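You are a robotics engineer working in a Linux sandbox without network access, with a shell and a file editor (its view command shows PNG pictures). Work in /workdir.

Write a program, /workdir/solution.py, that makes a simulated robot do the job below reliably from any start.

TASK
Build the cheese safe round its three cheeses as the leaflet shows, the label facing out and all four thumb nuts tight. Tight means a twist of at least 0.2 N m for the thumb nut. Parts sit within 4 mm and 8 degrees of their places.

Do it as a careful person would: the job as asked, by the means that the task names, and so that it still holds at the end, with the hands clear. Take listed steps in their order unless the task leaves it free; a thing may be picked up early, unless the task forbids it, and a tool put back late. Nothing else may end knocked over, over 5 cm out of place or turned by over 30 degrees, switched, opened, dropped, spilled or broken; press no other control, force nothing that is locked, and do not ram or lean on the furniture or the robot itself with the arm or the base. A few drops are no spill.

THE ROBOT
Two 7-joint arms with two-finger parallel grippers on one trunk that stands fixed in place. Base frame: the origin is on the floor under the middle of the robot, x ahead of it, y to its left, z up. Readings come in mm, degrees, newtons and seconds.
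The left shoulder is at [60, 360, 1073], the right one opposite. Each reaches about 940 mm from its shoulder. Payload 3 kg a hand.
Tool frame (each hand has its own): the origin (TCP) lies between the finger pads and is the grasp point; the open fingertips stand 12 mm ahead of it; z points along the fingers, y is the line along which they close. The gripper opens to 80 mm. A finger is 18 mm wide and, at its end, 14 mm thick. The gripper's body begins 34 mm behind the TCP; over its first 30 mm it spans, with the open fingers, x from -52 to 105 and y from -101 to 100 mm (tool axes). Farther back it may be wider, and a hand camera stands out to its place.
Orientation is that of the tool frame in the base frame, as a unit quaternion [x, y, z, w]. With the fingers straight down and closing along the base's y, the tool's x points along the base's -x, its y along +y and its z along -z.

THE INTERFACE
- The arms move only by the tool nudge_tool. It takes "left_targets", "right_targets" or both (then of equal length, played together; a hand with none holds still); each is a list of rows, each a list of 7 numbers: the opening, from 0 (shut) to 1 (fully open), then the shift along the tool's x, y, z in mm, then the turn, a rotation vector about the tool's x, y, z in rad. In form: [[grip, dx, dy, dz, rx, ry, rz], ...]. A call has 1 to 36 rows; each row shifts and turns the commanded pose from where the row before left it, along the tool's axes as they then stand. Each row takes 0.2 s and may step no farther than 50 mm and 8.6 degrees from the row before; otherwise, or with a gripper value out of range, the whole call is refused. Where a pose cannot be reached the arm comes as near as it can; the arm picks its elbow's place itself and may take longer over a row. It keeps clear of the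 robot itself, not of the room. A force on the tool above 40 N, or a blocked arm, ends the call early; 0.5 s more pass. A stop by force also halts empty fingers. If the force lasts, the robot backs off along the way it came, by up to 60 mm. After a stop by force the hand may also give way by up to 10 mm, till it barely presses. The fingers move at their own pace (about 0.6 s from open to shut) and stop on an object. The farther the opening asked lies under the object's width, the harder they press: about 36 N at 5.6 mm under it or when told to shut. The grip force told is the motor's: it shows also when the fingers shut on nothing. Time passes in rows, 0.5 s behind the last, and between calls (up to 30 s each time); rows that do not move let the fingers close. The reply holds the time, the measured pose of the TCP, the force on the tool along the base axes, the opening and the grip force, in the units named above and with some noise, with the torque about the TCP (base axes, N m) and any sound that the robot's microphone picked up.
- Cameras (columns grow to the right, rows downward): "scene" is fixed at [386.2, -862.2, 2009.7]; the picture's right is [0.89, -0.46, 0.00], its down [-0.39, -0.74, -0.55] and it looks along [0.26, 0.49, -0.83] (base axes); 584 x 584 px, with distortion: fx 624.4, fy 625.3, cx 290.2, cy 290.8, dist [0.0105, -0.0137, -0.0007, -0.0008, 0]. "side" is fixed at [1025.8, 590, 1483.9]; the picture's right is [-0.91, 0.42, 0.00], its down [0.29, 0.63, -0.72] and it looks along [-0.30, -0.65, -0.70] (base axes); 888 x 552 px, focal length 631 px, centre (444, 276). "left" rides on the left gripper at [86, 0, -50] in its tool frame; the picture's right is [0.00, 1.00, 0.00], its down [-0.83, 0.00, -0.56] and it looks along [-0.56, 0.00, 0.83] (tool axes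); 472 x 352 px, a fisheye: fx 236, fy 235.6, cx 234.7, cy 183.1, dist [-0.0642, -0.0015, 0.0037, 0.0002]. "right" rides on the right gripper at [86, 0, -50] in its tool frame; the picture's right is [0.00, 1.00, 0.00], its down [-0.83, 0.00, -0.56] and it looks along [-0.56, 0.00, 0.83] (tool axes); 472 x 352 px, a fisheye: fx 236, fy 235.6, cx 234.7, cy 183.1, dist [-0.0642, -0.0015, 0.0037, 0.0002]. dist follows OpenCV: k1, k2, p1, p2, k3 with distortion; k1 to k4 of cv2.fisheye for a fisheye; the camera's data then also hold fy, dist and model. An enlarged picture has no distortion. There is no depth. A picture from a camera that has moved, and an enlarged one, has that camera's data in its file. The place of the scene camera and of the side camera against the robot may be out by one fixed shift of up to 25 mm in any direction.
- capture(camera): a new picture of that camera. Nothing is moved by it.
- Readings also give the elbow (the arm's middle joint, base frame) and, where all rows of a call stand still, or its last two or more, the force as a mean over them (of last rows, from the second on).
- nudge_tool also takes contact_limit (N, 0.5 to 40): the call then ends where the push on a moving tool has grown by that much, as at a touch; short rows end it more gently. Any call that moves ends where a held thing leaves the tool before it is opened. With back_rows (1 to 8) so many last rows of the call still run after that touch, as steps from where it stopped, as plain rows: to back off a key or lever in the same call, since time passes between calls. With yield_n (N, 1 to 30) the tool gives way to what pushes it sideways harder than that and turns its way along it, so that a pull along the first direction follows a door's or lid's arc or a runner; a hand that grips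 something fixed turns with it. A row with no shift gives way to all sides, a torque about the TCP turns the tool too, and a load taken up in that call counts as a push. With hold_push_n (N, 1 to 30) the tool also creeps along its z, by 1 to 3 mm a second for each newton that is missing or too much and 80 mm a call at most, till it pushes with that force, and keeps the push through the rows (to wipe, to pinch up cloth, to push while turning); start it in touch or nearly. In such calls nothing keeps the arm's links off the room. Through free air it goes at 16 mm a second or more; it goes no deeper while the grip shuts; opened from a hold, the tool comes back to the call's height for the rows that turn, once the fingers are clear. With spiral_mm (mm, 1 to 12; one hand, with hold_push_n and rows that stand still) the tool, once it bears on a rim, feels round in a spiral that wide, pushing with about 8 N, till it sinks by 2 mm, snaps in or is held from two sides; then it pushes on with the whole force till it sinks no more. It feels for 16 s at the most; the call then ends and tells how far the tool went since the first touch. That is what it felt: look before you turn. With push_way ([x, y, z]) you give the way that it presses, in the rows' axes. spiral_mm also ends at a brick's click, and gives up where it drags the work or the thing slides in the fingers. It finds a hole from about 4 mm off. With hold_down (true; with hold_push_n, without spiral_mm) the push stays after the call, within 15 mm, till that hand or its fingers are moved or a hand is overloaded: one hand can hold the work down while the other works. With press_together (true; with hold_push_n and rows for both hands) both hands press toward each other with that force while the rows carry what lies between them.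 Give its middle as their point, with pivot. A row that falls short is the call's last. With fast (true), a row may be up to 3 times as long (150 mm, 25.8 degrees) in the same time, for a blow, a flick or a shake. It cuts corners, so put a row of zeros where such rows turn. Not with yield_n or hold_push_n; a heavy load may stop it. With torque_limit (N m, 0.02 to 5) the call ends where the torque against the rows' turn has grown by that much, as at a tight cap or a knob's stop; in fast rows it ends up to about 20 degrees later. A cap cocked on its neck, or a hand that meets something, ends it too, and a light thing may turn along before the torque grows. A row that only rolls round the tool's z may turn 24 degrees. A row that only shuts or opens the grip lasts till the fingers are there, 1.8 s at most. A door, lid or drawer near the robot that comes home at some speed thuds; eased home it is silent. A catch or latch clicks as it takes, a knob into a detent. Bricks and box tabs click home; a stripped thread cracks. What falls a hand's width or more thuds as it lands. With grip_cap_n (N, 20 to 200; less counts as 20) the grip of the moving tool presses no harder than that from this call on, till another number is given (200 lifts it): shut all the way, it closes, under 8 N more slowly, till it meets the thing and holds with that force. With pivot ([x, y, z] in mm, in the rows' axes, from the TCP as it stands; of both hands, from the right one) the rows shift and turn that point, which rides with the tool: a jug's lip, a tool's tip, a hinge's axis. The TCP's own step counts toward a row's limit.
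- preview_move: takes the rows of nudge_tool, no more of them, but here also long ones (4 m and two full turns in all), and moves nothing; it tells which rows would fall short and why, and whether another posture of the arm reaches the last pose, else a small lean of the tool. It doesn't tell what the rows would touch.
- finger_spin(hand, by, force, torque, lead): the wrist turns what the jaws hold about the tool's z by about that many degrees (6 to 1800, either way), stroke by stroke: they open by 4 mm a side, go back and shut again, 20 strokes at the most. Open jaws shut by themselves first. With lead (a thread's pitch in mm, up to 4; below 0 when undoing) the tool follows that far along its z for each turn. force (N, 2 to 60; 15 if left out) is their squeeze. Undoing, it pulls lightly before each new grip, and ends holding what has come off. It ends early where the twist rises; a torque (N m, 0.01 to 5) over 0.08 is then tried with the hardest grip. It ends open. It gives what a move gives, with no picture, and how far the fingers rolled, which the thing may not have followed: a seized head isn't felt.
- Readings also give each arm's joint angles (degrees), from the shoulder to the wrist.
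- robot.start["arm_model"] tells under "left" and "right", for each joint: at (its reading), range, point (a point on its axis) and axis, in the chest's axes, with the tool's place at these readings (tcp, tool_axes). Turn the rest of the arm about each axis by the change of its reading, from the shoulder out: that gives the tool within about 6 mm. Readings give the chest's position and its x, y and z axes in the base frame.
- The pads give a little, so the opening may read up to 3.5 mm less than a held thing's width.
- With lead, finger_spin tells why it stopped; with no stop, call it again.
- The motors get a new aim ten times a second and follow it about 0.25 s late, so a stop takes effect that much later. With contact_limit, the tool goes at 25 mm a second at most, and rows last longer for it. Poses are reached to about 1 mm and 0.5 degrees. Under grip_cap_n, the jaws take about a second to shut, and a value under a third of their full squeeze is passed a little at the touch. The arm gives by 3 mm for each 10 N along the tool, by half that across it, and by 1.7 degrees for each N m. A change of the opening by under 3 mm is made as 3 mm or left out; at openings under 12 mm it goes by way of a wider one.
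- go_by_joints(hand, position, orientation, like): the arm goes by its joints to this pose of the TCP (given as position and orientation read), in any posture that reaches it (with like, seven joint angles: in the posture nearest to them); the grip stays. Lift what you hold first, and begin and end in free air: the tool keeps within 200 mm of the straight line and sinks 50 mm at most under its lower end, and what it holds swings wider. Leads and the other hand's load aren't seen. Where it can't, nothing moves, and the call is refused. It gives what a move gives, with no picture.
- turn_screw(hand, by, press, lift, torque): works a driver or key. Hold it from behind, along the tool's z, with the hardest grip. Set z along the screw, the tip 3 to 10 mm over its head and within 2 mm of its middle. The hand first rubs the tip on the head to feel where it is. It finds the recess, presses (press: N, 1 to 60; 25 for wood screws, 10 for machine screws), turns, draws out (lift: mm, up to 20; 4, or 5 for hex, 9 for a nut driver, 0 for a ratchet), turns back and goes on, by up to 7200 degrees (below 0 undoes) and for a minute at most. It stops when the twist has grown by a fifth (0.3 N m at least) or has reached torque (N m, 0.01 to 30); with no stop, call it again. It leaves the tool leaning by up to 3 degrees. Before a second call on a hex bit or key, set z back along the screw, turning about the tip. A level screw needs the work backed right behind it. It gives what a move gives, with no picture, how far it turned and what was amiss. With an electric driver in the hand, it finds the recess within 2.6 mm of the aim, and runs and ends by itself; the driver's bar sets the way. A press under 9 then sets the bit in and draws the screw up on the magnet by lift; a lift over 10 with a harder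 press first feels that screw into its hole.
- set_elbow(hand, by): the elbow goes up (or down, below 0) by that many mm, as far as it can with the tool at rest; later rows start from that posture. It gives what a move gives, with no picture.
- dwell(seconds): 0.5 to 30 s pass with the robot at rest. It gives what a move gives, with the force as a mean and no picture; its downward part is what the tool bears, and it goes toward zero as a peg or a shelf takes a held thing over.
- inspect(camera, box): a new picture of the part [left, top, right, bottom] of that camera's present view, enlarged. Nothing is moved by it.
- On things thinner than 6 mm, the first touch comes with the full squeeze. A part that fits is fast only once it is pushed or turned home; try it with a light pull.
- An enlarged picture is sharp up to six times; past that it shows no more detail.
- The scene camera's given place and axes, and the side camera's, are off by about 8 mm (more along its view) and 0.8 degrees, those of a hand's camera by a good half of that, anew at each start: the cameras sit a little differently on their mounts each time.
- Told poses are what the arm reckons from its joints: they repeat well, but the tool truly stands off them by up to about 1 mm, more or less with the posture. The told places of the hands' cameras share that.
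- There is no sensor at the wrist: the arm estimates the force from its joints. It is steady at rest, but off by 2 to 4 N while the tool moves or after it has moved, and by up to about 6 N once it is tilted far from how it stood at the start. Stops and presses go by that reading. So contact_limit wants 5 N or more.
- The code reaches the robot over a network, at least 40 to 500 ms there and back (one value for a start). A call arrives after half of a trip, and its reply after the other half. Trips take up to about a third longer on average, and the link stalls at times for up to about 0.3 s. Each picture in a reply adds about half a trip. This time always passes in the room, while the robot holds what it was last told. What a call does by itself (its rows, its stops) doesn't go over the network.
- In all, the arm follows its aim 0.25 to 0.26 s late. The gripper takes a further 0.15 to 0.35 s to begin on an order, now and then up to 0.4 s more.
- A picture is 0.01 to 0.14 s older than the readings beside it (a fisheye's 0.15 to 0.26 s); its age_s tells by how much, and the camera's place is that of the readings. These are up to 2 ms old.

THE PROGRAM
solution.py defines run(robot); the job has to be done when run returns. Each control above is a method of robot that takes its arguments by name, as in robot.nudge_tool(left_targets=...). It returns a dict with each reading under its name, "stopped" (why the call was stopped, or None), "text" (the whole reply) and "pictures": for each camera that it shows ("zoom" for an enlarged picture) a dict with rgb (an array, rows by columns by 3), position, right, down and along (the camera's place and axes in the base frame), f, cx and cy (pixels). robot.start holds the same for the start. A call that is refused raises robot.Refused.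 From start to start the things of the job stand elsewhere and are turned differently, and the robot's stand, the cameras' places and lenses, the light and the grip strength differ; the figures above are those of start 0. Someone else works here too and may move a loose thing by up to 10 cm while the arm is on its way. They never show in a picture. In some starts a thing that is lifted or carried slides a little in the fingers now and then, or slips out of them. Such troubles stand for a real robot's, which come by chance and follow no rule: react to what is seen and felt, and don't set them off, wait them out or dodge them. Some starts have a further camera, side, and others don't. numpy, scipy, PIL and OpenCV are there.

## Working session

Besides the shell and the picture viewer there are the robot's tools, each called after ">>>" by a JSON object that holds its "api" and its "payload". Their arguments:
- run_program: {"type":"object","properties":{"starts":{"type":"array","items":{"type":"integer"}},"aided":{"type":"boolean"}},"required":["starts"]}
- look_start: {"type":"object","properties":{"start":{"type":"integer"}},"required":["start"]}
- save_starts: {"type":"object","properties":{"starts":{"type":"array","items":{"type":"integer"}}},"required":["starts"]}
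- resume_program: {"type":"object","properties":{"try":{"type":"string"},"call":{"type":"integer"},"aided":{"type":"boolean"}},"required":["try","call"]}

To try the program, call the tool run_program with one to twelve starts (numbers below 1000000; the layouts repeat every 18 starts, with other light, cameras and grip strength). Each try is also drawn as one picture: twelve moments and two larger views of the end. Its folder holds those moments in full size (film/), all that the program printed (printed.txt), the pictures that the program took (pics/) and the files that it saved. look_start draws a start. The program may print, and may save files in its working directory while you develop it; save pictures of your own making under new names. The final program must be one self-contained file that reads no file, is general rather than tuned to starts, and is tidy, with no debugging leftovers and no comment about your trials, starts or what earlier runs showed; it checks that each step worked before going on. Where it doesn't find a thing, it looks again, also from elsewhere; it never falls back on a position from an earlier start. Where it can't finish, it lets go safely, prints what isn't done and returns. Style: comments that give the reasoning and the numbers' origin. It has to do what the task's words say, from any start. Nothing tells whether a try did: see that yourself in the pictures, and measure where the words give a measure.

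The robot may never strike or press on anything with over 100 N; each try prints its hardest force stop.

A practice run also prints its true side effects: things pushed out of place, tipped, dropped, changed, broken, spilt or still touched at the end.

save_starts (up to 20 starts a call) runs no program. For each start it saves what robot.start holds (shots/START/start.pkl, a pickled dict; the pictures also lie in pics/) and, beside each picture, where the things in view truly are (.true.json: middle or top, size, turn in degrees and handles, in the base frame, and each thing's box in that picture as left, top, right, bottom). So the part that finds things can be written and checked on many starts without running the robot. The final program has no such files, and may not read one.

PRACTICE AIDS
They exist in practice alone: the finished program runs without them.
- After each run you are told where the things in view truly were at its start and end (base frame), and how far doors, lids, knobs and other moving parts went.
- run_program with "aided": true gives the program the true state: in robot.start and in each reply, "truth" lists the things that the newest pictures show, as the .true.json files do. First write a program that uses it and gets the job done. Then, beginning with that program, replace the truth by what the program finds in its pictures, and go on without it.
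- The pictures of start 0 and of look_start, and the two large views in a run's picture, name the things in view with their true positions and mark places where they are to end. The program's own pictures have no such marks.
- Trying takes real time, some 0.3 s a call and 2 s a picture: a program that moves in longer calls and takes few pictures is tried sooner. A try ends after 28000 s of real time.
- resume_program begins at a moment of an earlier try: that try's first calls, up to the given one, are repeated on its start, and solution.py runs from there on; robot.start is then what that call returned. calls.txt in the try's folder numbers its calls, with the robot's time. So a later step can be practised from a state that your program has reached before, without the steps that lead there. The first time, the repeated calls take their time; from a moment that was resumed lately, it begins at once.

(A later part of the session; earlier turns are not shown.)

```bash
cd /workdir/dev; cat finder.py arms.py
```

```text
# ----------------------------------------------------------------------------
# Finding parts whose places are not known
# ----------------------------------------------------------------------------

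# Tone and its spread for each material, measured against the table's tone in
# the same camera, which cancels that camera's colour cast and brightness.
COLOURS = {
    "table": ((0.0, 0.0, 0.0), (0.07, 0.07, 0.9)),
    "wood": ((0.35, -0.19, -0.03), (0.07, 0.1, 0.4)),
    "pale wood": ((0.27, -0.07, 0.36), (0.08, 0.09, 0.4)),
    "cream": ((0.14, 0.11, 0.47), (0.08, 0.08, 0.35)),
    "blue": ((-0.15, 0.31, 0.0), (0.13, 0.15, 0.5)),
    "brass": ((0.32, -0.85, 0.0), (0.2, 0.4, 0.9)),
    "white": ((0.12, 0.19, 0.62), (0.09, 0.1, 0.3)),
    "grey": ((0.11, 0.21, -0.05), (0.07, 0.08, 0.3)),
    "orange": ((0.45, -0.36, 0.26), (0.09, 0.11, 0.3)),
    "dark": ((0.11, 0.24, -0.6), (0.08, 0.1, 0.35)),
}


def tone(rgb):
    """Red against green, blue against green, and green, as logarithms."""
    red, green, blue = np.moveaxis(np.log(rgb + 4), -1, 0)
    return np.stack([red - green, blue - green, green], -1)


def learn_table_tone(view):
    """The table's tone is the commonest one where the table lies in the picture."""
    seen = apply(inverse(view.eye()), lattice((*TABLE_AREA[0], TABLE), (*TABLE_AREA[1], TABLE), 12))
    tones = tone(view.colours(to_pixels(view.lens, seen[view.shows(seen)])[None])[0])
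    alike = np.linalg.norm(tones[:, None, :2] - tones[None, ::10, :2], axis=2) < 0.04
    view.camera.table_tone = np.median(tones[alike[:, alike.sum(0).argmax()]], 0)


def likeness(view, rgb, colour):
    middle, width = COLOURS[colour]
    # In a bright picture the colour's red may lie beyond what the sensor can show.
    red, blue, green = view.camera.table_tone + middle
    expected = tone(np.minimum(np.exp(green + np.array([red, 0, blue])) - 4, 245))
    return np.exp(-0.5 * (((tone(rgb) - expected) / width) ** 2).sum(-1))


class Overhead:
    """All views laid onto one level plane. What lies in that plane agrees
    between them; what lies above or below it smears."""

    def __init__(self, views, height, low, high, pitch, colour):
        xs, ys = np.arange(low[0], high[0], pitch), np.arange(low[1], high[1], pitch)
        self.grid = np.stack(np.meshgrid(xs, ys, height, indexing="ij"), -1)[:, :, 0]
        size = self.grid.shape[:2]
        total, self.colour, self.edges = np.full(size, 1e-9), np.zeros(size), np.zeros((8, *size))
        for view in views:
            seen = apply(inverse(view.eye()), self.grid.reshape(-1, 3))
            pixels = to_pixels(view.lens, seen).reshape(*size, 2)
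            distance = np.linalg.norm(seen, axis=1).reshape(size)
            # Near and steep views count most.
            weight = view.usable(pixels) * (seen[:, 2].reshape(size) > 5) * (view.eye()[2, 3] - height) / distance ** 4
            weight *= view.lens["f"] * 1e6
            if weight.max() <= 0:
                continue
            rgb = view.colours(pixels)
            shades = cv2.GaussianBlur(np.log(rgb + 15), (0, 0), 0.7)
            by_x, by_y = np.gradient(shades, axis=(0, 1))
            for k, angle in enumerate(np.arange(8) * np.pi / 8):
                across = np.linalg.norm(by_x * np.cos(angle) + by_y * np.sin(angle), axis=2)
                along = np.linalg.norm(by_y * np.cos(angle) - by_x * np.sin(angle), axis=2)
                strength = np.maximum(across - along, 0)
                self.edges[k] += weight * cv2.dilate(strength / (strength + 0.06), np.ones((2, 2)))
            self.colour += weight * np.sqrt(likeness(view, rgb, colour))
            total += weight
        self.colour, self.edges = (self.colour / total) ** 2, self.edges / total


def top_face(shape, attitude):
    """Height, inner points, rim points and rim headings of the face that a part shows from above."""
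    height = shape.top + attitude[2, 3] if tilt_of(attitude) < 1 else apply(attitude, shape.hull)[:, 2].max()
    if shape.is_round:
        headings = np.arange(24) * np.pi / 12
        rim = shape.high[0] * np.column_stack([np.cos(headings), np.sin(headings)])
        return height, np.vstack([0.7 * rim, 0.35 * rim[::2]]), rim, headings
    points, directions = shape.seen_from(1000 * attitude[2, :3])
    points, directions = apply(attitude, points), directions @ attitude[:3, :3].T
    inner = apply(attitude, skin_of(grown(shape.boxes, -2.0), spacing=4.0))
    inner = inner[np.abs(inner[:, 2] + 2 - height) < 0.5, :2]
    inner = inner[np.linalg.norm(inner, axis=1) >= shape.bore]
    level = np.flatnonzero((np.abs(points[:, 2] - height) < 0.5) & (np.abs(directions[:, 2]) < 0.1))
    level = level[::1 + len(level) // 120]
    headings = np.arctan2(directions[level, 1], directions[level, 0]) + np.pi / 2
    return height, inner[np.linspace(0, len(inner) - 1, 41).astype(int)], points[level, :2], headings


def candidates(views, shape, low, high, count, attitude=np.eye(4)):
    """Likely poses within an area, with their scores, best first: the part's colour inside
    its top face, edges along that face's rim, and other colours round it and in its bore."""
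    height, inner, rim, headings = top_face(shape, attitude)
    half = np.abs(rim).max(0)
    radius, pitch = np.linalg.norm(half), 3.0 if half.min() > 30 else 2.0
    ring = along_edges(rectangle(*(half + 7), 0), half.sum() / 8)[0][:, :2]
    border = int((radius + 12) / pitch) + 1
    plane = Overhead(views, TABLE + height, np.subtract(low, border * pitch), np.add(high, border * pitch),
                     pitch, shape.colour)
    width = plane.colour.shape[1]
    colour, edges = plane.colour.ravel(), plane.edges.reshape(8, -1)
    core = 2 * int(half.min() / pitch) + 1
    cells = np.argwhere(cv2.blur(plane.colour, (core, core))[border:-border, border:-border] > 0.15) + border
    cells = cells @ (width, 1)
    yaws = [0.0] if shape.is_round else np.arange(0, shape.period, min(np.degrees(2 * pitch / radius), 10))
    hollow = 1 - colour[cells] if shape.bore else 1.0

    def at(points, yaw, among):
        return among[:, None] + np.rint(points @ turn("z", yaw)[:2, :2].T / pitch).astype(int) @ (width, 1)

    scores = np.zeros((len(yaws), len(cells)))
    for row, yaw in zip(scores, yaws):
        filled = hollow * colour[at(inner, yaw, cells)].mean(1) * (1 - 0.8 * colour[at(ring, yaw, cells)].mean(1))
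        best = np.argsort(-filled)[:1500]
        bins = np.rint((headings + np.radians(yaw)) * 8 / np.pi).astype(int) % 8
        row[best] = filled[best] * edges[bins, at(rim, yaw, cells[best])].mean(1) ** 2
    found, places = [], plane.grid.reshape(-1, 3)[cells, :2]
    while len(found) < count and scores.size and scores.max() > 0.003:
        row, column = np.unravel_index(scores.argmax(), scores.shape)
        pose = placed(*places[column], TABLE, yaws[row])
        found.append((pose @ attitude, scores[row, column]))
        scores[:, (np.abs((places - places[column]) @ pose[:2, :2]) < 0.8 * half + 8).all(1)] = 0
    return found


def nearest_turn(pose, yaw, period):
    """The same placing of a part that repeats every `period` degrees, turned as near to `yaw` as it can be."""
    return pose @ turn("z", period * round(wrap(yaw - yaw_of(pose)) / period))


def sighting(view, part):
    """The edges of a board in the view of a camera that may sit far off its told place."""
    best, best_support = None, 0.72
    # A camera that sits higher or lower sees the board smaller or larger.
    for lift in (0, -6, 6, -12, 12, -18, 18):
        for pose, _ in candidates([view], part.shape, part.place[:2] - 50, part.place[:2] + 50, 1, shift(z=lift)):
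            seen = Part(part.kind, nearest_turn(pose, yaw_of(part.pose), 180))
            found = fit([view], {seen: UNBOUND}, reach=6, widths=FROM_AFAR)[seen]
            if found > best_support:
                best, best_support = traces_of([view], [seen], [], 0.6)[0], found
                best.part = part
        if best_support > 0.86:
            break
    return best


def calibrate(traces):
    """Find how the cameras sit on the hands from sightings of the base and the
    roof. Returns the sightings that agree with each other."""
    traces = list(traces)
    while traces:
        priors = {t.part: (t.part.pose, STANDING) for t in traces}
        for window in (300, 30, 3):
            for trace in traces:
                trace.window = window
            solve(traces, priors, calibrate=True)
        worst = max(traces, key=lambda t: np.linalg.norm(t.view.error[:3, 3]))
        if np.linalg.norm(worst.view.error[:3, 3]) < 1.0:    # the arm itself errs by up to 1 mm
            break
        traces.remove(worst)
    return traces


def best_views(part, views, count=3):
    """The views that show the part largest."""
    def size(view):
        seen = apply(view.seen_pose(part), part.shape.skin[::5])
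        return (view.shows(seen) * view.lens["f"] ** 0.5 / np.linalg.norm(seen, axis=1) ** 2).sum()
    return sorted(views, key=size)[-count:]


def overlaps(part, others):
    """Does it take up room that others have? The box round a turned body has empty corners, 0.3 radii deep;
    the lie of a toppled part is known to about 4 mm."""
    shape = part.shape
    depth = 1 + 0.3 * shape.high[0] if shape.is_round else 4.0 if part.has_fallen else 2.5
    for other in others:
        points = apply(inverse(part.pose) @ other.pose, np.vstack([other.shape.skin, other.shape.bulk.mean(1)]))
        if other.kind != "stand" and nearest_box(points, shape.bulk, 1.0) < -depth:
            return True
    return False


def ground_at(place, others):
    """The height of the highest flat thing at a place."""
    heights = [TABLE]
    for other in others:
        spot = apply(inverse(other.pose), place)[:2]
        heights += [other.place[2] + (STAND_FLOOR if other.kind == "stand" else high[2])
                    for low, high in other.shape.boxes if ((low[:2] < spot) & (spot < high[:2])).all()]
    return max(heights)


def make_out(guess, views, others):
    """Fit a part in each way in which it may rest about there: level, or propped up by something. Returns
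    the best fit and its support. A loose fit finds edges more easily, so it has to be better by a margin."""
    shape, yaw, ground = guess.shape, yaw_of(guess.pose), ground_at(guess.middle, others)
    if shape.is_round:
        level = [np.eye(4), turn("x", 180)]
        propped = [np.eye(4)] + [turn("z", heading) @ turn("x", 100) for heading in range(0, 360, 30)]
    else:
        # A post's grooves and a short panel's length are easily mistaken by a quarter turn.
        quarters = 4 if shape.bore else 2 if guess.has_fallen and guess.kind == "short panel" else 1
        level = [turn("z", 90 * quarter) @ turn("x", 90 * guess.has_fallen) for quarter in range(quarters)]
        propped = [turn(axis, degrees) @ lie for lie in level[:2] for axis in "xy" for degrees in (-20, -8, 8, 20)]
    # Over the base, a part may also have dropped into its seat or be caught on the rods.
    seats = TABLE + np.array([FLOOR, EAVES, ROD_TOP - 6, ROD_TOP]) if max(ground, guess.place[2]) > TABLE + 15 else []
    fits = []
    for attitudes, heights, sigma, margin in ((level, {TABLE, ground, *seats}, STANDING, 0),
                                              (propped, {TABLE, ground}, PROPPED, 0.08)):
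        for attitude, height in product(attitudes, heights):
            part = Part(guess.kind, placed(*guess.middle[:2], height, yaw) @ shape.resting(attitude), shape=shape)
            support = fit(views, {part: sigma}, others, 8 if shape.is_round else 14, FROM_AFAR)[part]
            if apply(part.pose, shape.hull)[:, 2].min() > TABLE - 6 and not overlaps(part, others):
                fits.append((part, support - margin))
    return max(fits, key=lambda found: found[1], default=(guess, 0.0))


def likely_places(part, views, area, others):
    """Where a missing part may be, standing or toppled, likeliest first."""
    kind = part.kind
    ways = [(SHAPES[kind], np.eye(4))]
    if kind in TOPPLED:
        ways.append((TOPPLED[kind], TOPPLED[kind].resting(turn("x", 90))))
    heights = {0, 16, 16 * min(round((part.place[2] - TABLE) / 16), 10)}    # no higher than the rods
    found = [(Part(kind, pose, shape=shape), score) for (shape, attitude), height in product(ways, heights)
             for pose, score in candidates(views, shape, *area, 7, raised(attitude, height))]
    if not part.has_fallen:     # right below, in its slot or seat, it hardly stands out
        found.append((Part(kind, placed(*part.place, yaw_of(part.pose))), 0.2))
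    tried = [other for other in others if other.kind == kind]
    for guess, _ in sorted(found, key=lambda pair: -pair[1])[:24]:
        if not any(np.linalg.norm((guess.middle - other.middle)[:2]) < 10 and guess.has_fallen == other.has_fallen
                   for other in tried):
            tried.append(guess)
            guess, support = make_out(guess, best_views(guess, views), others)
            if support > 0.4:
                yield guess


def oriented(found, last, views):
    """The outline tells neither a part's front nor a toppled part's top. It has
    turned as little as can be since its last pose, and has toppled over its foot."""
    pose = found.pose
    if found.shape not in TOPPLED.values():
        return nearest_turn(pose, yaw_of(last), found.shape.period)
    ends = [pose, pose @ shift(z=found.shape.high[2]) @ turn("y", 180)]
    if found.kind == "labelled panel":
        for end in ends:
            if sum(shows_label(view, Part(found.kind, end)) for view in views) > len(views) / 2:
                return end
        # Face down, it rests on its knob, which raises the stile to the label's right by 4 degrees.
        if 0.03 < abs(pose[2, 0]) < 0.1:
            return max(ends, key=lambda end: end[2, 0] * end[2, 1])
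    return max(ends, key=lambda end: end[:3, 2] @ (found.middle - last[:3, 3] + 100 * last[:3, 2]))


# ----------------------------------------------------------------------------
# The arms
# ----------------------------------------------------------------------------

class Mishap(Exception):
    """Something did not go as planned; the step looks again and starts over."""


def tool_pose(x, y, z, yaw, tilt=0.0, lean=0.0):
    """Fingers down with the camera's side heading to `yaw`, then tilted about
    the tool's y and leaned about its x. These six numbers are a 'stance'."""
    return placed(x, y, z, yaw) @ turn("x", 180) @ turn("y", tilt) @ turn("x", lean)


class Arm:
    def __init__(self, name, start):
        self.name, self.side = name, 1 if name == "left" else -1
        self.shoulder = np.array([60.0, 360.0 * self.side, 1073.0])
        # Out of the other arm's way, and 600 mm from the shoulder: at about 520 the upper arm stands upright,
        # where the first and third joints lose their hold on each other.
        self.rest = tool_pose(640, 470, 1020, 180) if name == "left" else tool_pose(630, -540, 1020, 180)
        self.held = self.grip = None
        self.opening = 80.0         # as asked; `width` is as measured
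        self.read(start)
        self.camera = Camera(name, start["pictures"][name], self.pose)

    def read(self, reply, rows=None):
        """`aim` is the commanded pose, from which the next rows count. The tool sticks and slips
        about it by 0.4 mm at random, so after rows that ran through, a reading corrects it only in part."""
        axes = Rotation.from_quat(reply[self.name + "_orientation"]).as_matrix()
        self.pose = frame(reply[self.name + "_position"], axes)
        self.width = reply[self.name + "_gripper_width"]
        self.squeeze = reply[self.name + "_grip_force"]
        self.force = np.array(reply[self.name + "_contact_force"])
        self.moment = np.array(reply[self.name + "_moment"])
        self.joints = reply[self.name + "_joint angles"]
        if rows is None:
            self.aim = self.pose
        else:
            for row in rows:
                self.aim = self.aim @ from_step(np.array(row[1:]))
            self.aim = between(self.aim, self.pose, 0.6 if np.abs(self.force).max() < 4 else 0.0)

    @property
    def span(self):
        """How far apart the fingers are, or are about to be."""
        return self.grip.width if self.held else self.opening

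    def pinches(self, grip):
        """Is something of the grip's width between the fingers? The pads give by up to 3.5 mm."""
        return grip.width - 4.5 < self.width < grip.width + 2.5 and self.squeeze > 2

    def easy_yaw(self, place):
        """The middle of the 310 degrees that the wrist can turn through there."""
        x, y = np.moveaxis(np.asarray(place)[..., :2] - self.shoulder[:2], -1, 0)
        return 180 + np.degrees(np.arctan2(y, x)) - 45 * self.side

    def twist(self, pose):
        return wrap(yaw_of(pose) - self.easy_yaw(pose[:3, 3]))

    def stance(self, pose):
        _, pitch, roll = Rotation.from_matrix(pose[:3, :3]).as_euler("ZYX", degrees=True)
        return np.r_[pose[:3, 3], self.easy_yaw(pose[:3, 3]) + self.twist(pose), -pitch, wrap(roll - 180)]

    def spare_reach(self, places, fingers=-UP):
        """From the arm model: the wrist's middle lies 207 mm behind the TCP and
        88 mm aside, and stays within 719 mm of the shoulder."""
        wrist = places - 207 * fingers - self.shoulder
        return 719 - np.hypot(wrist @ fingers, np.linalg.norm(np.cross(wrist, fingers), axis=-1) - 88)

    def reaches(self, pose, spare=8.0):
        return self.spare_reach(pose[:3, 3], pose[:3, 2]) >= spare and abs(self.twist(pose)) < 145

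    def is_at_ease(self, pose):
        """Neither nearly stretched nor near the upright."""
        return self.reaches(pose, 15) and np.linalg.norm((pose[:3, 3] - self.shoulder)[:2]) > 575

    def within_reach(self, pose, spare=4.0):
        """The pose, drawn level towards the shoulder as far as need be."""
        inward = (self.shoulder - pose[:3, 3]) * (1, 1, 0)
        poses = (frame(share * inward) @ pose for share in np.arange(0, 0.6, 0.004))
        return next((p for p in poses if self.spare_reach(p[:3, 3], p[:3, 2]) >= spare), pose)

    def climb(self, pose, height):
        """Poses from this one up to a height, straight up as far as the arm is long enough."""
        rise = max(height - pose[2, 3], 0)
        return [pose] + [self.within_reach(shift(z=z) @ pose) for z in np.linspace(0, rise, int(rise / 44 + 1.99))[1:]]

    def route(self, poses, step, degrees):
        """Poses from here through the given ones, no more than a step apart."""
        route, stance = [self.aim], self.stance(self.aim)
        for pose in poses:
            way = self.stance(pose) - stance
            count = int(np.ceil(max(np.linalg.norm(way[:3]) / step, np.linalg.norm(way[3:]) / degrees, 1e-6)))
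            route += [tool_pose(*(stance + way * (i + 1) / count)) for i in range(count)]
            stance = stance + way
        return route

    def rows(self, poses, step, degrees=8.0):
        route = self.route(poses, step, degrees)
        return [[self.opening / 80, *map(float, to_step(inverse(a) @ b))] for a, b in zip(route, route[1:])]

    def still(self, count):
        return [[self.opening / 80] + [0.0] * 6] * count

    def roll(self, degrees, step=23.9):
        """Rows that only roll about the fingers, clockwise from above; they may be 24 degrees long."""
        count = max(1, int(np.ceil(abs(degrees) / step)))
        return [[self.opening / 80] + [0.0] * 5 + [float(np.radians(degrees / count))]] * count


class Rig:
    """Moves and pictures; keeps the arms' readings up to date."""

    def __init__(self, robot):
        self.robot = robot
        self.left, self.right = self.arms = Arm("left", robot.start), Arm("right", robot.start)

    def play(self, rows, **options):
        """Play {arm: rows} together. Returns why they were stopped, if they were."""
        count = max(map(len, rows.values()))
        for first in range(0, count, 36):
            now = {arm: (own + arm.still(count - len(own)))[first:first + 36] for arm, own in rows.items()}
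            reply = self.robot.nudge_tool(**{arm.name + "_targets": own for arm, own in now.items()}, **options)
            stopped = reply["stopped"] or next((key for key in reply if "out of reach" in key), None)
            for arm, own in now.items():
                arm.read(reply, None if stopped else own)
            if stopped:
                return stopped
        return None

    def move(self, routes, step=45.0, settle=0):
        """Move {arm: poses} through free air, a load at 150 mm/s at most; `settle` still rows let the arms come to rest."""
        stopped = self.play({arm: arm.rows(poses, min(step, 30) if arm.held else step) + arm.still(settle)
                             for arm, poses in routes.items()})
        if stopped:
            raise Mishap(stopped)
        for arm, poses in routes.items():
            if arm.held and not arm.pinches(arm.grip):
                raise Mishap(f"the {arm.held.kind} has left the fingers")
            distance, angle = gap(arm.pose, poses[-1])
            if distance > 6 or angle > 3:
                raise Mishap(f"the {arm.name} arm ended {distance:.0f} mm and {angle:.0f} degrees off its aim")

    def picture(self, arm):
        picture = self.robot.capture(camera=arm.name)["pictures"][arm.name]
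        return View(picture, arm.camera, arm.width)

    def enlarged(self, arm, points, margin=6.0):
        """An enlarged picture round these points and `margin` mm more, or None if they are out of view."""
        lens = arm.camera.lens
        seen = apply(inverse(arm.pose @ arm.camera.mount), points)
        seen = seen[seen[:, 2] > np.cos(np.radians(52)) * np.linalg.norm(seen, axis=1)]
        if not len(seen):
            return None
        pixels = to_pixels(lens, seen)
        border = margin * lens["f"] / np.linalg.norm(seen, axis=1)[:, None]
        low, high = (pixels - border).min(0), (pixels + border).max(0)
        # Six times is the most that shows more detail: a box of 472 / 6 pixels.
        half = np.maximum((high - low) / 2, 39)
        size = np.array([472, 352])
        box = np.r_[np.maximum((low + high) / 2 - half, 0), np.minimum((low + high) / 2 + half, size)]
        if (box[2:] - box[:2]).min() < 20:
            return None
        picture = self.robot.inspect(camera=arm.name, box=[int(b) for b in box])["pictures"]["zoom"]
        return View(picture, arm.camera, arm.width)
```

```bash
cd /workdir/dev; cat routes.py; sed -n 1,200p bench.py
```

```text
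# ----------------------------------------------------------------------------
# Routes for sliding and for carrying
# ----------------------------------------------------------------------------

ROOM = ((200, -1100), (1300, 900))      # more than the hands can reach


def hand_and_load(opening, held=None):
    return np.vstack([hand_skin(opening)] + ([apply(held.pose, held.shape.skin)] if held else []))


def clearance(tool, opening, cloud, held=None):
    """How near the hand, and what it holds, come to the cloud's points (up to 25 mm)."""
    least = nearest_box(apply(inverse(tool), cloud), hand_boxes(opening), 25.0)
    if held:
        least = nearest_box(apply(inverse(tool @ held.pose), cloud), held.shape.bulk, least)
    return least


def table_clearance(tool, opening, held=None):
    return nearest_box(apply(tool, hand_and_load(opening, held)), TABLE_BLOCK, 25.0)


def room_map(things, area):
    """A function that tells how far points are, seen from above, from the things and from the area's border."""
    low, high = np.array(area)
    free = np.pad(np.ones((high - low) // 2, np.uint8), 1)

    def cells(points):
        index = ((points[..., :2] - low) / 2 + 1).astype(int).clip(0, np.array(free.shape) - 1)
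        return index[..., 0], index[..., 1]

    free[cells(things)] = 0
    distances = 2 * cv2.distanceTransform(free, cv2.DIST_L2, 5)
    return lambda points: distances[cells(points)]


def ticks_through(place, low, high):
    """Lattice lines 10 mm apart, in x and in y, that cover an area and cross at the place; and its index among them."""
    before = np.maximum(np.ceil((place[:2] - low) / 10), 0).astype(int)
    return [np.arange(p - 10 * n, max(p, end) + 10, 10) for p, n, end in zip(place, before, high)], tuple(before)


def cheapest_route(where, toll, first, goal_cost):
    """Search a lattice of three dimensions, in which a step costs its length by `where` times
    the toll. Returns `where` along the way from the node `first` to the best goal, or None."""
    number = np.arange(toll.size).reshape(toll.shape)
    nodes, links = np.argwhere(np.isfinite(toll)), []
    for move in lattice((-1, -1, -1), (1, 1, 1), 1)[:13].astype(int):   # the other 13 are their opposites
        inner = nodes[((nodes + move >= 0) & (nodes + move < toll.shape)).all(1)]
        a, b = tuple(inner.T), tuple((inner + move).T)
        cost = np.linalg.norm(where[a] - where[b], axis=1) * (toll[a] + toll[b]) / 2
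        links.append(np.column_stack([number[a], number[b], cost])[np.isfinite(cost)])
    links = np.vstack(links)
    graph = coo_matrix((links[:, 2], links[:, :2].T.astype(int)), shape=(toll.size,) * 2)
    cost, before = dijkstra(graph, directed=False, indices=number[first], return_predecessors=True)
    cost += goal_cost.ravel()
    route = [cost.argmin()]
    while before[route[-1]] >= 0:
        route.append(before[route[-1]])
    return where.reshape(toll.size, -1)[route[::-1]] if np.isfinite(cost.min()) else None


def slide_route(arm, part, grip, cloud, overhang, turns, goal_cost):
    """Slide a flat part with the hand at this grip. Returns its moves, each counted from where it is now, on the
    cheapest way to a good goal; or None. goal_cost takes a function that carries a point of the part to all poses
    of the lattice, and their yaws. It may jut out over the table's front edge. A degree of turn counts as 2 mm."""
    start, tool = placed(*part.middle[:2], TABLE, yaw_of(part.pose)), part.pose @ grip.pose
    (xs, ys), first = ticks_through(part.middle, np.add(TABLE_AREA[0], 40), TABLE_AREA[1])
    x, y, yaws = np.meshgrid(xs, ys, yaw_of(start) + turns, indexing="ij")
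    cos, sin = np.cos(np.radians(yaws)), np.sin(np.radians(yaws))

    def carried(point):
        u, v, w = apply(inverse(start) @ part.pose, point)
        return np.stack([x + cos * u - sin * v, y + sin * u + cos * v, np.full(x.shape, TABLE + w)], -1)

    def room_for(points, pose, above, area):
        room = room_map(cloud[cloud[:, 2] > above], area)
        return np.min([room(carried(point)) for point in apply(pose, points)], 0)

    half, span = np.abs(apply(inverse(start) @ part.pose, part.shape.hull)).max(0)[:2], grip.opening / 2 + 14
    outline = np.vstack([along_edges(rectangle(*half, 0), 12)[0], lattice((*-half, 0), (*half, 0), 300)])
    fingers = lattice((-9, -span, 0), (9, span, 0), 200)
    body = np.vstack([lattice((-35, -104, 0), (35, 104, 0), 35), lattice((70, 0, 0), (110, 0, 0), 20)])
    area = np.subtract(TABLE_AREA, [(overhang, 0), (0, 0)])
    room = np.min([room_for(outline, inverse(part.pose) @ start, 0, area),
                   room_for(fingers, grip.pose, tool[2, 3] - 15, TABLE_AREA),
                   room_for(body, grip.pose, tool[2, 3] + 28, ROOM) - 14], 0)
    places = carried(grip.pose[:3, 3])
    twist = arm.easy_yaw(tool[:3, 3]) + arm.twist(tool) + turns - arm.easy_yaw(places)
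    possible = (room > 3) & (arm.spare_reach(places) > 6) & (np.abs(twist) < 145)
    toll = np.where(possible, 1 + 150 / room.clip(3) ** 2, np.inf)
    first += (np.abs(turns).argmin(),)
    toll[first] = 1
    route = cheapest_route(np.stack([x, y, 2 * yaws], -1), toll, first,
                           np.where(room > 8, goal_cost(carried, yaws), np.inf))
    return None if route is None else [placed(*node[:2], TABLE, node[2] / 2) @ inverse(start) for node in route]


def least_heights(body, xs, ys, stages, cloud):
    """How high the TCP has to be at each place and in each stage of its turn for the body's
    points to pass 4 mm over the table, and 8 mm over or 15 mm beside all that stands on it."""
    low = np.array([xs[0], ys[0]]) - 350
    grid = np.stack(np.meshgrid(np.arange(low[0], xs[-1] + 350, 5), np.arange(low[1], ys[-1] + 350, 5),
                                indexing="ij"), -1)
    skyline = (TABLE + 4) * ((grid > TABLE_BLOCK[0, 0, :2]) & (grid < TABLE_BLOCK[0, 1, :2])).all(-1)
    cells = np.rint((cloud[:, :2] - low) / 5).astype(int).clip(0, np.array(skyline.shape) - 1)
    np.maximum.at(skyline, tuple(cells.T), cloud[:, 2] + 8)
    skyline = cv2.dilate(skyline, cv2.getStructuringElement(cv2.MORPH_ELLIPSE, (7, 7)))
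    width = skyline.shape[1]
    nodes = (70 + 2 * np.arange(len(xs)))[:, None, None] * width + (70 + 2 * np.arange(len(ys)))[:, None]
    heights = []
    for angles in stages:
        points = apply(tool_pose(0, 0, 0, *angles), body)
        points = points[np.argsort(points[:, 2])]
        offsets, lowest = np.unique(np.rint(points[:, :2] / 5).astype(int) @ (width, 1), return_index=True)
        heights.append((skyline.ravel()[nodes + offsets] - points[lowest, 2]).max(-1))
    return np.stack(heights, -1)


def carry_route(arm, goal, cloud):
    """Poses that keep the load low, over bare table and away from its edge, so that a slip does least harm."""
    part, start, end = arm.held, arm.stance(arm.aim), arm.stance(goal)
    stages = np.linspace(start[3:], end[3:], int(np.linalg.norm(end[3:] - start[3:]) / 7.9) + 2)
    (xs, ys), first = ticks_through(start, np.minimum(start, end)[:2] - 120, np.maximum(start, end)[:2] + 120)
    floor = min(start[2], end[2])
    x, y, stage = np.meshgrid(xs, ys, np.arange(len(stages)), indexing="ij")
    z = np.maximum(least_heights(hand_and_load(arm.span, part), xs, ys, stages, cloud), floor)
    places, tools = np.stack([x, y, z], -1), [tool_pose(0, 0, 0, *angles) for angles in stages]
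    load = places + [apply(tool @ part.pose, part.shape.middle) for tool in tools]
    spare = np.stack([arm.spare_reach(places[:, :, i], tool[:3, 2]) for i, tool in enumerate(tools)], -1)
    # A falling part can hit what is within its own size. It rolls by 100 mm or so: from 110 to 190 mm
    # inside the edge, it stays both on the table and within reach.
    size = np.linalg.norm(part.shape.high)
    toll = (1 + (z - floor) / 20 + 3 * (1 - room_map(cloud, ROOM)(load) / size).clip(0)
            + (np.abs(load[..., 0] - TABLE_AREA[0][0] - 150) - 40).clip(0) / 20
            + 30 * ((spare < 8) | (np.abs(stages[:, 0] - arm.easy_yaw(places)) > 150)))
    goal_cost = np.full(toll.shape, np.inf)
    goal_cost[np.abs(xs - end[0]).argmin(), np.abs(ys - end[1]).argmin(), -1] = 0
    route = cheapest_route(np.concatenate([places, 8.0 * stage[..., None]], -1), toll, (*first, 0), goal_cost)
    route[-1, :2] = end[:2]
    # It rises early: dropped right beside an obstacle, a tall part would topple onto it.
    way = np.r_[0, np.linalg.norm(np.diff(route[:, :2], axis=0), axis=1).cumsum()]
    ahead = way - way[:, None]
    route[:, 2] = np.where((ahead > -21) & (ahead < 21 + 0.6 * part.shape.high[2]), route[:, 2], 0).max(1)
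    route[[0, -1], 2] = np.maximum(route[[0, -1], 2], (start[2], end[2]))
    return [tool_pose(*node[:3], *stages[round(node[3] / 8)]) for node in [*route[:-1:2], route[-1]]] + [goal]


# ----------------------------------------------------------------------------
# The bench: what stands where, and moving among it
# ----------------------------------------------------------------------------

class Failure(Exception):
    """The job cannot go on."""


def freedom(part):
    if part.hand:
        return SUNK if part.kind == "nut" else GRIPPED_ROUND if part.shape.is_round else GRIPPED
    return STANDING_ROUND if part.shape.is_round and not part.has_fallen else STANDING


# Stances (x, y, z, yaw) of the left and right hand for a look round the table.
# They are high above everything, and far enough apart in yaw to tell a shift
# of the camera on its hand from a shift of what it sees.
LOOK_ROUND = [((590, 250, 1080, 180), (610, -260, 1080, 180)),
              ((660, -20, 1020, 180), (740, -330, 1010, 110)),
              ((720, 90, 1010, 90), (680, -480, 1010, 180)),
              ((720, 330, 1010, 110), (760, -330, 1010, 270))]

# Joint angles at the arms' rest, from the arm model. With the elbow upright, fingers that point forwards and down
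# come in line with the forearm, where the wrist flips and runs into its ends; these keep them 15 degrees off it.
UPRIGHT = [-15, 12, 0, 113, 0, 55, -15]
ELBOW_RIGHT = [80, 47, -90, 107, 50, 79, -45]
ELBOW_LEFT = [-81, 35, 83, 108, -37, 72, 13]


class Grip:
    """A way to hold a part: the tool's pose in the part's frame, the part's width there, and how far the
    fingertips go down beside it. The hand looks from `hover` mm back; the open fingers have `margin` to each side."""

    def __init__(self, pose, width, depth, hover=45.0, drawback=0.0, settled=None, shut=0.0, margin=6.5):
        self.pose, self.width, self.depth, self.hover, self.drawback = pose, width, depth, hover, drawback
        self.opening, self.shut = width + 2 * margin, shut
        self.settled = pose if settled is None else settled     # once the pads have lined the part up


class Bench(Rig):
    def __init__(self, robot):
        super().__init__(robot)
        self.parts = []
        self.lost = []          # those of them that have to be searched for

    def all_of(self, *kinds):
        return [part for part in self.parts if part.kind in kinds]

    @property
    def base(self):
        return self.all_of("base")[0]

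    def built(self):
        return [part for part in self.parts if part.seat is not None]

    def pose_of(self, part):
        return getattr(self, part.hand).pose @ part.pose if part.hand else part.pose

    def in_room(self, arm=None):
        """The parts that stand free, and the one that this arm holds."""
        return [part for part in self.parts if part.hand in (None, arm and arm.name)]

    def cloud(self, without=()):
        """Points on all that stands free; the one on the floor is there for an empty table."""
        return np.vstack([np.zeros(3)] + [apply(p.pose, p.shape.skin) for p in self.in_room() if p not in without])

    def follow(self, leader):
        """The base and what is built on it go together: where one of them is tells where all are."""
        pose = self.base.pose if leader.seat is None else leader.pose @ inverse(leader.seat)
        self.base.pose = placed(*pose[:3, 3], yaw_of(pose))
        for part in self.built():
            part.pose = self.base.pose @ part.seat

    def look(self, arm, part, reach=6.0, sigma=None):
        """Enlarge a part and fit its pose. Returns whether it is there; if not, its pose stays as it was."""
        view, before = self.enlarged(arm, apply(part.pose, part.shape.skin), reach + 4), part.pose
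        if tilt_of(before) < 1:
            part.pose = placed(*part.place, yaw_of(before))
        if view and fit([view], {part: freedom(part) if sigma is None else sigma}, self.in_room(arm), reach)[part] > 0.45:
            return True
        part.pose = before
        return False

    # -- moving

    def way(self, arm, goal, cloud):
        """Straight there if that is clear, but a load only for a short way. Else a load
        is kept low, and an empty hand goes up, across and down, no higher than need be."""
        def clear(poses):
            return all(clearance(pose, arm.span, cloud, arm.held) > 12
                       and table_clearance(pose, arm.span, arm.held) > 4 for pose in poses)

        distance, angle = gap(arm.pose, goal)
        short = not arm.held or np.linalg.norm(goal[:2, 3] - arm.pose[:2, 3]) < 60
        if distance < 15 and angle < 10 or short and clear(arm.route([goal], 12, 8)):
            return [goal]
        if arm.held:
            return [arm.within_reach(pose) for pose in arm.route(carry_route(arm, goal, cloud), 29, 8)[1:-1]] + [goal]
        for height in max(arm.aim[2, 3], goal[2, 3]) + np.arange(0, 330, 15):
            up, down = arm.climb(arm.aim, height), arm.climb(goal, height)[::-1]
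            if height > 1130 or clear(arm.route([up[-1], down[0]], 12, 8)[len(arm.route([up[-1]], 12, 8)) - 1:]):
                break
        return up[1:] + down

    def travel(self, arm, goal, opening=None, make_room=True):
        """Go there past whatever stands between, while the other arm gets out of the way."""
        if opening is not None:
            arm.opening = opening
        goals, other = {arm: goal}, self.left if arm is self.right else self.right
        if make_room and not other.held and gap(other.pose, other.rest)[0] > 20:
            goals[other] = other.rest
        cloud = self.cloud()
        self.move({mover: self.way(mover, aim, cloud) for mover, aim in goals.items()}, settle=1)

    def feel(self, arm, goal, limit=7.0, step=5.0):
        """Go slowly to the goal and stop at a touch. Returns how far before the goal that came, 0 if none did.
        The stop comes 0.25 s late, which adds about 4 N for each mm of a step: short steps where a touch is likely."""
        stopped = self.play({arm: arm.rows([goal], step) + arm.still(1)}, contact_limit=limit)
        if stopped and "as much as was asked" not in stopped:
            raise Mishap(stopped)
        return gap(arm.pose, goal)[0] if stopped else 0.0

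    def take_posture(self, arm, posture=UPRIGHT, slack=45):
        """Passing near the upright, the upper arm winds up bit by bit, which swings the elbow to one side."""
        if abs(arm.joints[2] - posture[2]) > slack and not arm.held:
            self.travel(arm, arm.rest, make_room=False)
            goal = arm.within_reach(raised(arm.rest, 40))
            try:
                arm.read(self.robot.go_by_joints(hand=arm.name, position=goal[:3, 3].tolist(), like=posture,
                                                 orientation=Rotation.from_matrix(goal[:3, :3]).as_quat().tolist()))
            except self.robot.Refused:
                print(f"The {arm.name} arm keeps its posture.")

    def set_opening(self, arm, opening):
        arm.opening = opening
        self.play({arm: arm.still(1)})

    # -- taking and leaving

    def best_grip(self, arm, part, grips):
        """The grip with most room for the fingers and least turn of the wrist; None if none will do."""
        cloud, best, least = self.cloud([part]), None, np.inf
        for grip in grips:
            tool = part.pose @ grip.pose
            if grip.drawback < least and arm.reaches(tool) and table_clearance(tool, grip.opening) > 1:
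                room = min(clearance(tool @ shift(z=-back), grip.opening, cloud) for back in np.linspace(0, grip.hover, 3))
                cost = grip.drawback + 40 / max(room, 0.1) + abs(arm.twist(tool)) / 90
                if room > 1.5 and cost < least:
                    best, least = grip, cost
        return best

    def approach(self, arm, part, grips):
        """Look at the part from just before it, again if it isn't quite where it was; then
        bring the open fingers round it. Returns the grip, or None if this arm has none."""
        for _ in range(5):
            grip, before = self.best_grip(arm, part, grips), part.pose
            if grip is None:
                return None
            self.travel(arm, part.pose @ grip.pose @ shift(z=-grip.hover), grip.opening)
            # A toppled panel shows only its edge from here; the search has seen it better.
            if not (part.kind in PANELS and part.has_fallen or self.look(arm, part)):
                self.lost.append(part)
                raise Mishap(f"the {part.kind} isn't where it was")
            if gap(before, part.pose)[0] < 8 and self.best_grip(arm, part, [grip]):
                self.reach_round(arm, part, grip)
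                return grip
        raise Mishap(f"the {part.kind} can't be made out from close by")

    def reach_round(self, arm, part, grip):
        goal = part.pose @ grip.pose
        self.move({arm: [goal @ shift(z=-grip.depth - 5)]})
        if self.feel(arm, goal) > 2.5:
            self.move({arm: [goal @ shift(z=-grip.hover)]})
            raise Mishap(f"the fingers met something on their way round the {part.kind}")

    def close_on(self, arm, part, grip):
        """Shut the fingers and check by their opening that the part is between them."""
        self.set_opening(arm, grip.shut)
        if not arm.pinches(grip):
            width = arm.width
            self.set_opening(arm, grip.opening)
            self.move({arm: [arm.pose @ shift(z=-grip.hover)]})
            raise Mishap(f"the fingers stopped at {width:.0f} mm, not on the {part.kind}")
        # The pads line the part up across them; along them it stays where it was.
        off = to_step(inverse(arm.pose) @ part.pose @ grip.pose) * (1, 0, 1, 0, 1, 0)
        part.pose, part.hand = from_step(off) @ inverse(grip.settled), arm.name
        arm.held, arm.grip = part, grip

    def take(self, arm, part, grips):
        """Returns the grip, or None if this arm has none."""
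        if part.home is None:
            part.home = part.pose
        try:
            grip = self.approach(arm, part, grips)
            if grip:
                self.close_on(arm, part, grip)
        except Mishap:
            if part.has_fallen:     # it may lie otherwise than it seemed to
```

```bash
cd /workdir/dev; sed -n 200,400p bench.py
```

```text
            if part.has_fallen:     # it may lie otherwise than it seemed to
                self.lost.append(part)
            raise
        return grip

    def leave(self, arm):
        """From now on the held part counts as standing where it is."""
        part, arm.held = arm.held, None
        part.pose, part.hand = arm.pose @ part.pose, None

    def let_go(self, arm):
        if arm.held:
            self.leave(arm)
        self.set_opening(arm, arm.grip.opening)
        self.move({arm: [arm.within_reach(arm.aim @ shift(z=-arm.grip.hover))]}, settle=1)

    def lift(self, arm, height):
        self.move({arm: [arm.within_reach(raised(arm.aim, height))]}, step=20)

    def tool_for(self, arm, pose, height=0.0):
        """Where the tool has to be for the held part to be this high over a pose."""
        return raised(pose, height) @ inverse(arm.held.pose)

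    def put_down(self, arm, pose):
        """Set the held part down and see where it has come to rest."""
        part = arm.held
        self.travel(arm, self.tool_for(arm, pose, 20))
        with suppress(Mishap):      # if it can't be made out in the fingers, it goes all the way by feel
            self.check_hold(arm)
            self.move({arm: [self.tool_for(arm, pose, 5)]})
        self.feel(arm, self.tool_for(arm, pose, -0.7), step=2.0)
        self.let_go(arm)
        part.pose = part.home = pose
        if tilt_of(pose) > 1 or part.shape is not SHAPES[part.kind] or not self.look(arm, part):
            self.lost.append(part)
            self.find_lost()

    def view_of_held(self, arm):
        return self.enlarged(arm, apply(self.pose_of(arm.held), arm.held.shape.skin), 16)

    def check_hold(self, arm, sigma=None):
        """See how the part sits in the fingers now. Returns by how many degrees it has swung."""
        part, before = arm.held, arm.held.pose
        if fit_held(self.view_of_held(arm), part, freedom(part) if sigma is None else sigma, self.in_room(arm)) < 0.45:
            part.pose = before
            raise Mishap(f"the {part.kind} doesn't sit in the fingers as it did")
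        return gap(before, part.pose)[1]

    def against_table(self, arm, tool):
        """A pose near this one, and on the way to it, with bare table under the held part and behind
        its foot: wood doesn't show against wood. The lines of sight lean by 27 degrees."""
        room, offsets = room_map(self.cloud(), TABLE_AREA), lattice((-200, -200, 0), (260, 400, 0), 20)
        backdrop, places = apply(tool, lattice((-140, -30, 0), (0, 30, 0), 20)), tool[:3, 3] + offsets
        cost = (1.5 * np.linalg.norm(offsets, axis=1) + 0.5 * np.linalg.norm((places - arm.pose[:3, 3])[:, :2], axis=1)
                + 4 * (110 - room(places)).clip(0))
        return next((frame(offset) @ tool for offset in offsets[np.argsort(cost)]
                     if room(backdrop + offset).min() > 18 and arm.is_at_ease(frame(offset) @ tool)), tool)

    def free_spot(self, arm, keep_clear=np.zeros((0, 3))):
        """A pose for the held part, on the table or the slate, that the right arm reaches too and that has
        most room round it; as upright as the hand can set it down without touching the table itself."""
        part, opening, cloud = arm.held, arm.grip.opening, self.cloud()
        closing = np.r_[0, 0, 0, part.pose[1, :3]]
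        for lean in sorted(range(-180, 180, 5), key=abs):
            lie = part.shape.resting(from_step(np.radians(lean) * closing))
            tool = self.tool_for(arm, shift(800, 0, TABLE) @ lie)
            if tool[2, 2] < -0.2 and table_clearance(tool, opening) > 1:
                break
        things, slate = np.vstack([cloud, keep_clear]), self.all_of("slate")[0]
        on_table = lattice((600, -300, TABLE), (800, 100, TABLE), 10)
        on_slate = apply(slate.pose, lattice((-90, 0, SLATE_TOP), (90, 0, SLATE_TOP), 10))
        room = np.r_[room_map(things, ROOM)(on_table).clip(0, 90),
                     room_map(things[things[:, 2] > TABLE + SLATE_TOP + 2], ROOM)(on_slate).clip(0, 75) - 25]
        spots = np.vstack([on_table, on_slate])
        merit = np.minimum(room, spots[:, 0] - 570) - np.linalg.norm(spots - self.pose_of(part)[:3, 3], axis=1) / 30
        for spot in spots[np.argsort(-merit)]:
            if min(each.spare_reach(spot + 15 * UP) for each in (arm, self.right)) > 15:
                poses = [placed(*spot, yaw) @ lie for yaw in range(0, 360, 30)]
                for pose in sorted(poses, key=lambda pose: abs(arm.twist(self.tool_for(arm, pose)))):
                    tool = self.tool_for(arm, pose, 9)
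                    if arm.reaches(tool, 12) and clearance(tool, opening, cloud, part) > 8:
                        return pose
        raise Failure(f"there is no room to put the {part.kind} down")

    # -- things that are not where they were

    def lookout(self, arm, pose):
        """A place to look from, as far over this pose as need be; an empty hand opens wide, so that it hides least."""
        if not arm.held:
            arm.opening = 80.0
        cloud = self.cloud()
        for height in range(60 if arm.held else 0, 300, 20):
            stand = arm.within_reach(raised(pose, height), 20)
            if clearance(stand, arm.span, cloud, arm.held) > 15:
                break
        return stand

    def views_round(self, part, close):
        """Three pictures by the nearer arm: enlarged ones from close by, yet over all loose parts, or wide ones."""
        place = part.middle
        arm = min(self.arms, key=lambda arm: np.linalg.norm(place - arm.shoulder))
        self.take_posture(arm)
        height, views = max(place[2], TABLE + 25) + 130 if close else 1010, []
        for twist in np.array([100, 0, -100]) * (1 if arm.twist(arm.aim) > 0 else -1):
            self.travel(arm, self.lookout(arm, tool_pose(*place[:2], height, arm.easy_yaw(place) + twist) @ shift(50)))
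            views.append(self.enlarged(arm, apply(part.pose, part.shape.skin), 25) if close else self.picture(arm))
        return [view for view in views if view]

    def look_from(self, stances):
        cloud = self.cloud()
        self.move({arm: self.way(arm, self.lookout(arm, tool_pose(*stance)), cloud)
                   for arm, stance in zip(self.arms, stances)}, settle=2)
        return [self.picture(arm) for arm in self.arms]

    def search(self, part):
        """Look round the part's last place, then over the whole table, and check each likely place from close by."""
        gone = [self.base, *self.built()] if part is self.base or part.seat is not None else []
        others = [other for other in self.in_room() if other not in gone + self.lost]
        for attempt in range(4):
            if attempt % 2:
                stances = np.add(LOOK_ROUND, np.array([-4, 20, 0, 10]) * (attempt - 1))
                views, area = [view for pair in stances for view in self.look_from(pair)], TABLE_AREA
            else:
                views, area = self.views_round(part, close=False), (part.middle[:2] - 170, part.middle[:2] + 170)
            for guess in islice(likely_places(part, views, area, others), 3):
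                close = self.views_round(guess, close=True)
                found, support = make_out(guess, close, others)
                if support > 0.5:
                    part.shape, part.pose = found.shape, oriented(found, part.pose, close)
                    return self.follow(part)
        raise Failure(f"the {part.kind} is not to be found")

    def find_lost(self):
        while self.lost:
            self.search(self.lost[0])
            self.lost = [part for part in self.lost if part is not self.lost[0]]

    def withdraw(self, arm):
        """Rise gently until the hand and its load are clear of everything."""
        def room(pose):
            return min(clearance(pose, arm.span, cloud, arm.held), table_clearance(pose, arm.span, arm.held) + 5)

        cloud = self.cloud(self.lost)
        height = next((height for height in range(0, 200, 5) if room(raised(arm.aim, height)) >= 12), 200)
        for _ in range(3):
            if height >= 3:
                height = self.feel(arm, arm.within_reach(raised(arm.aim, height)), limit=12.0)

    def get_clear(self):
        """After a mishap: open the empty hands, note what has left the fingers, and rise off the work."""
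        self.play({arm: arm.still(2) for arm in self.arms})
        for arm in self.arms:
            if arm.held and not arm.pinches(arm.grip):
                self.lost.append(arm.held)
                self.let_go(arm)
            elif not arm.held and arm.squeeze > 2:
                self.let_go(arm)
            self.withdraw(arm)

    def stand_down(self):
        """Put back whatever is still held, by feel, and take the hands away."""
        with suppress(Mishap, self.robot.Refused):
            self.get_clear()
        for arm in self.arms:
            with suppress(Mishap, Failure, self.robot.Refused):
                if arm.held:
                    spot = arm.held.home
                    tool = self.tool_for(arm, spot)
                    if not arm.reaches(tool) or table_clearance(tool, arm.grip.opening) < 1:
                        spot = self.free_spot(arm)
                    self.travel(arm, self.tool_for(arm, spot, 35), make_room=False)
                    self.feel(arm, self.tool_for(arm, spot, -10), step=2.0)
                    self.let_go(arm)
                self.travel(arm, arm.rest, make_room=False)
```

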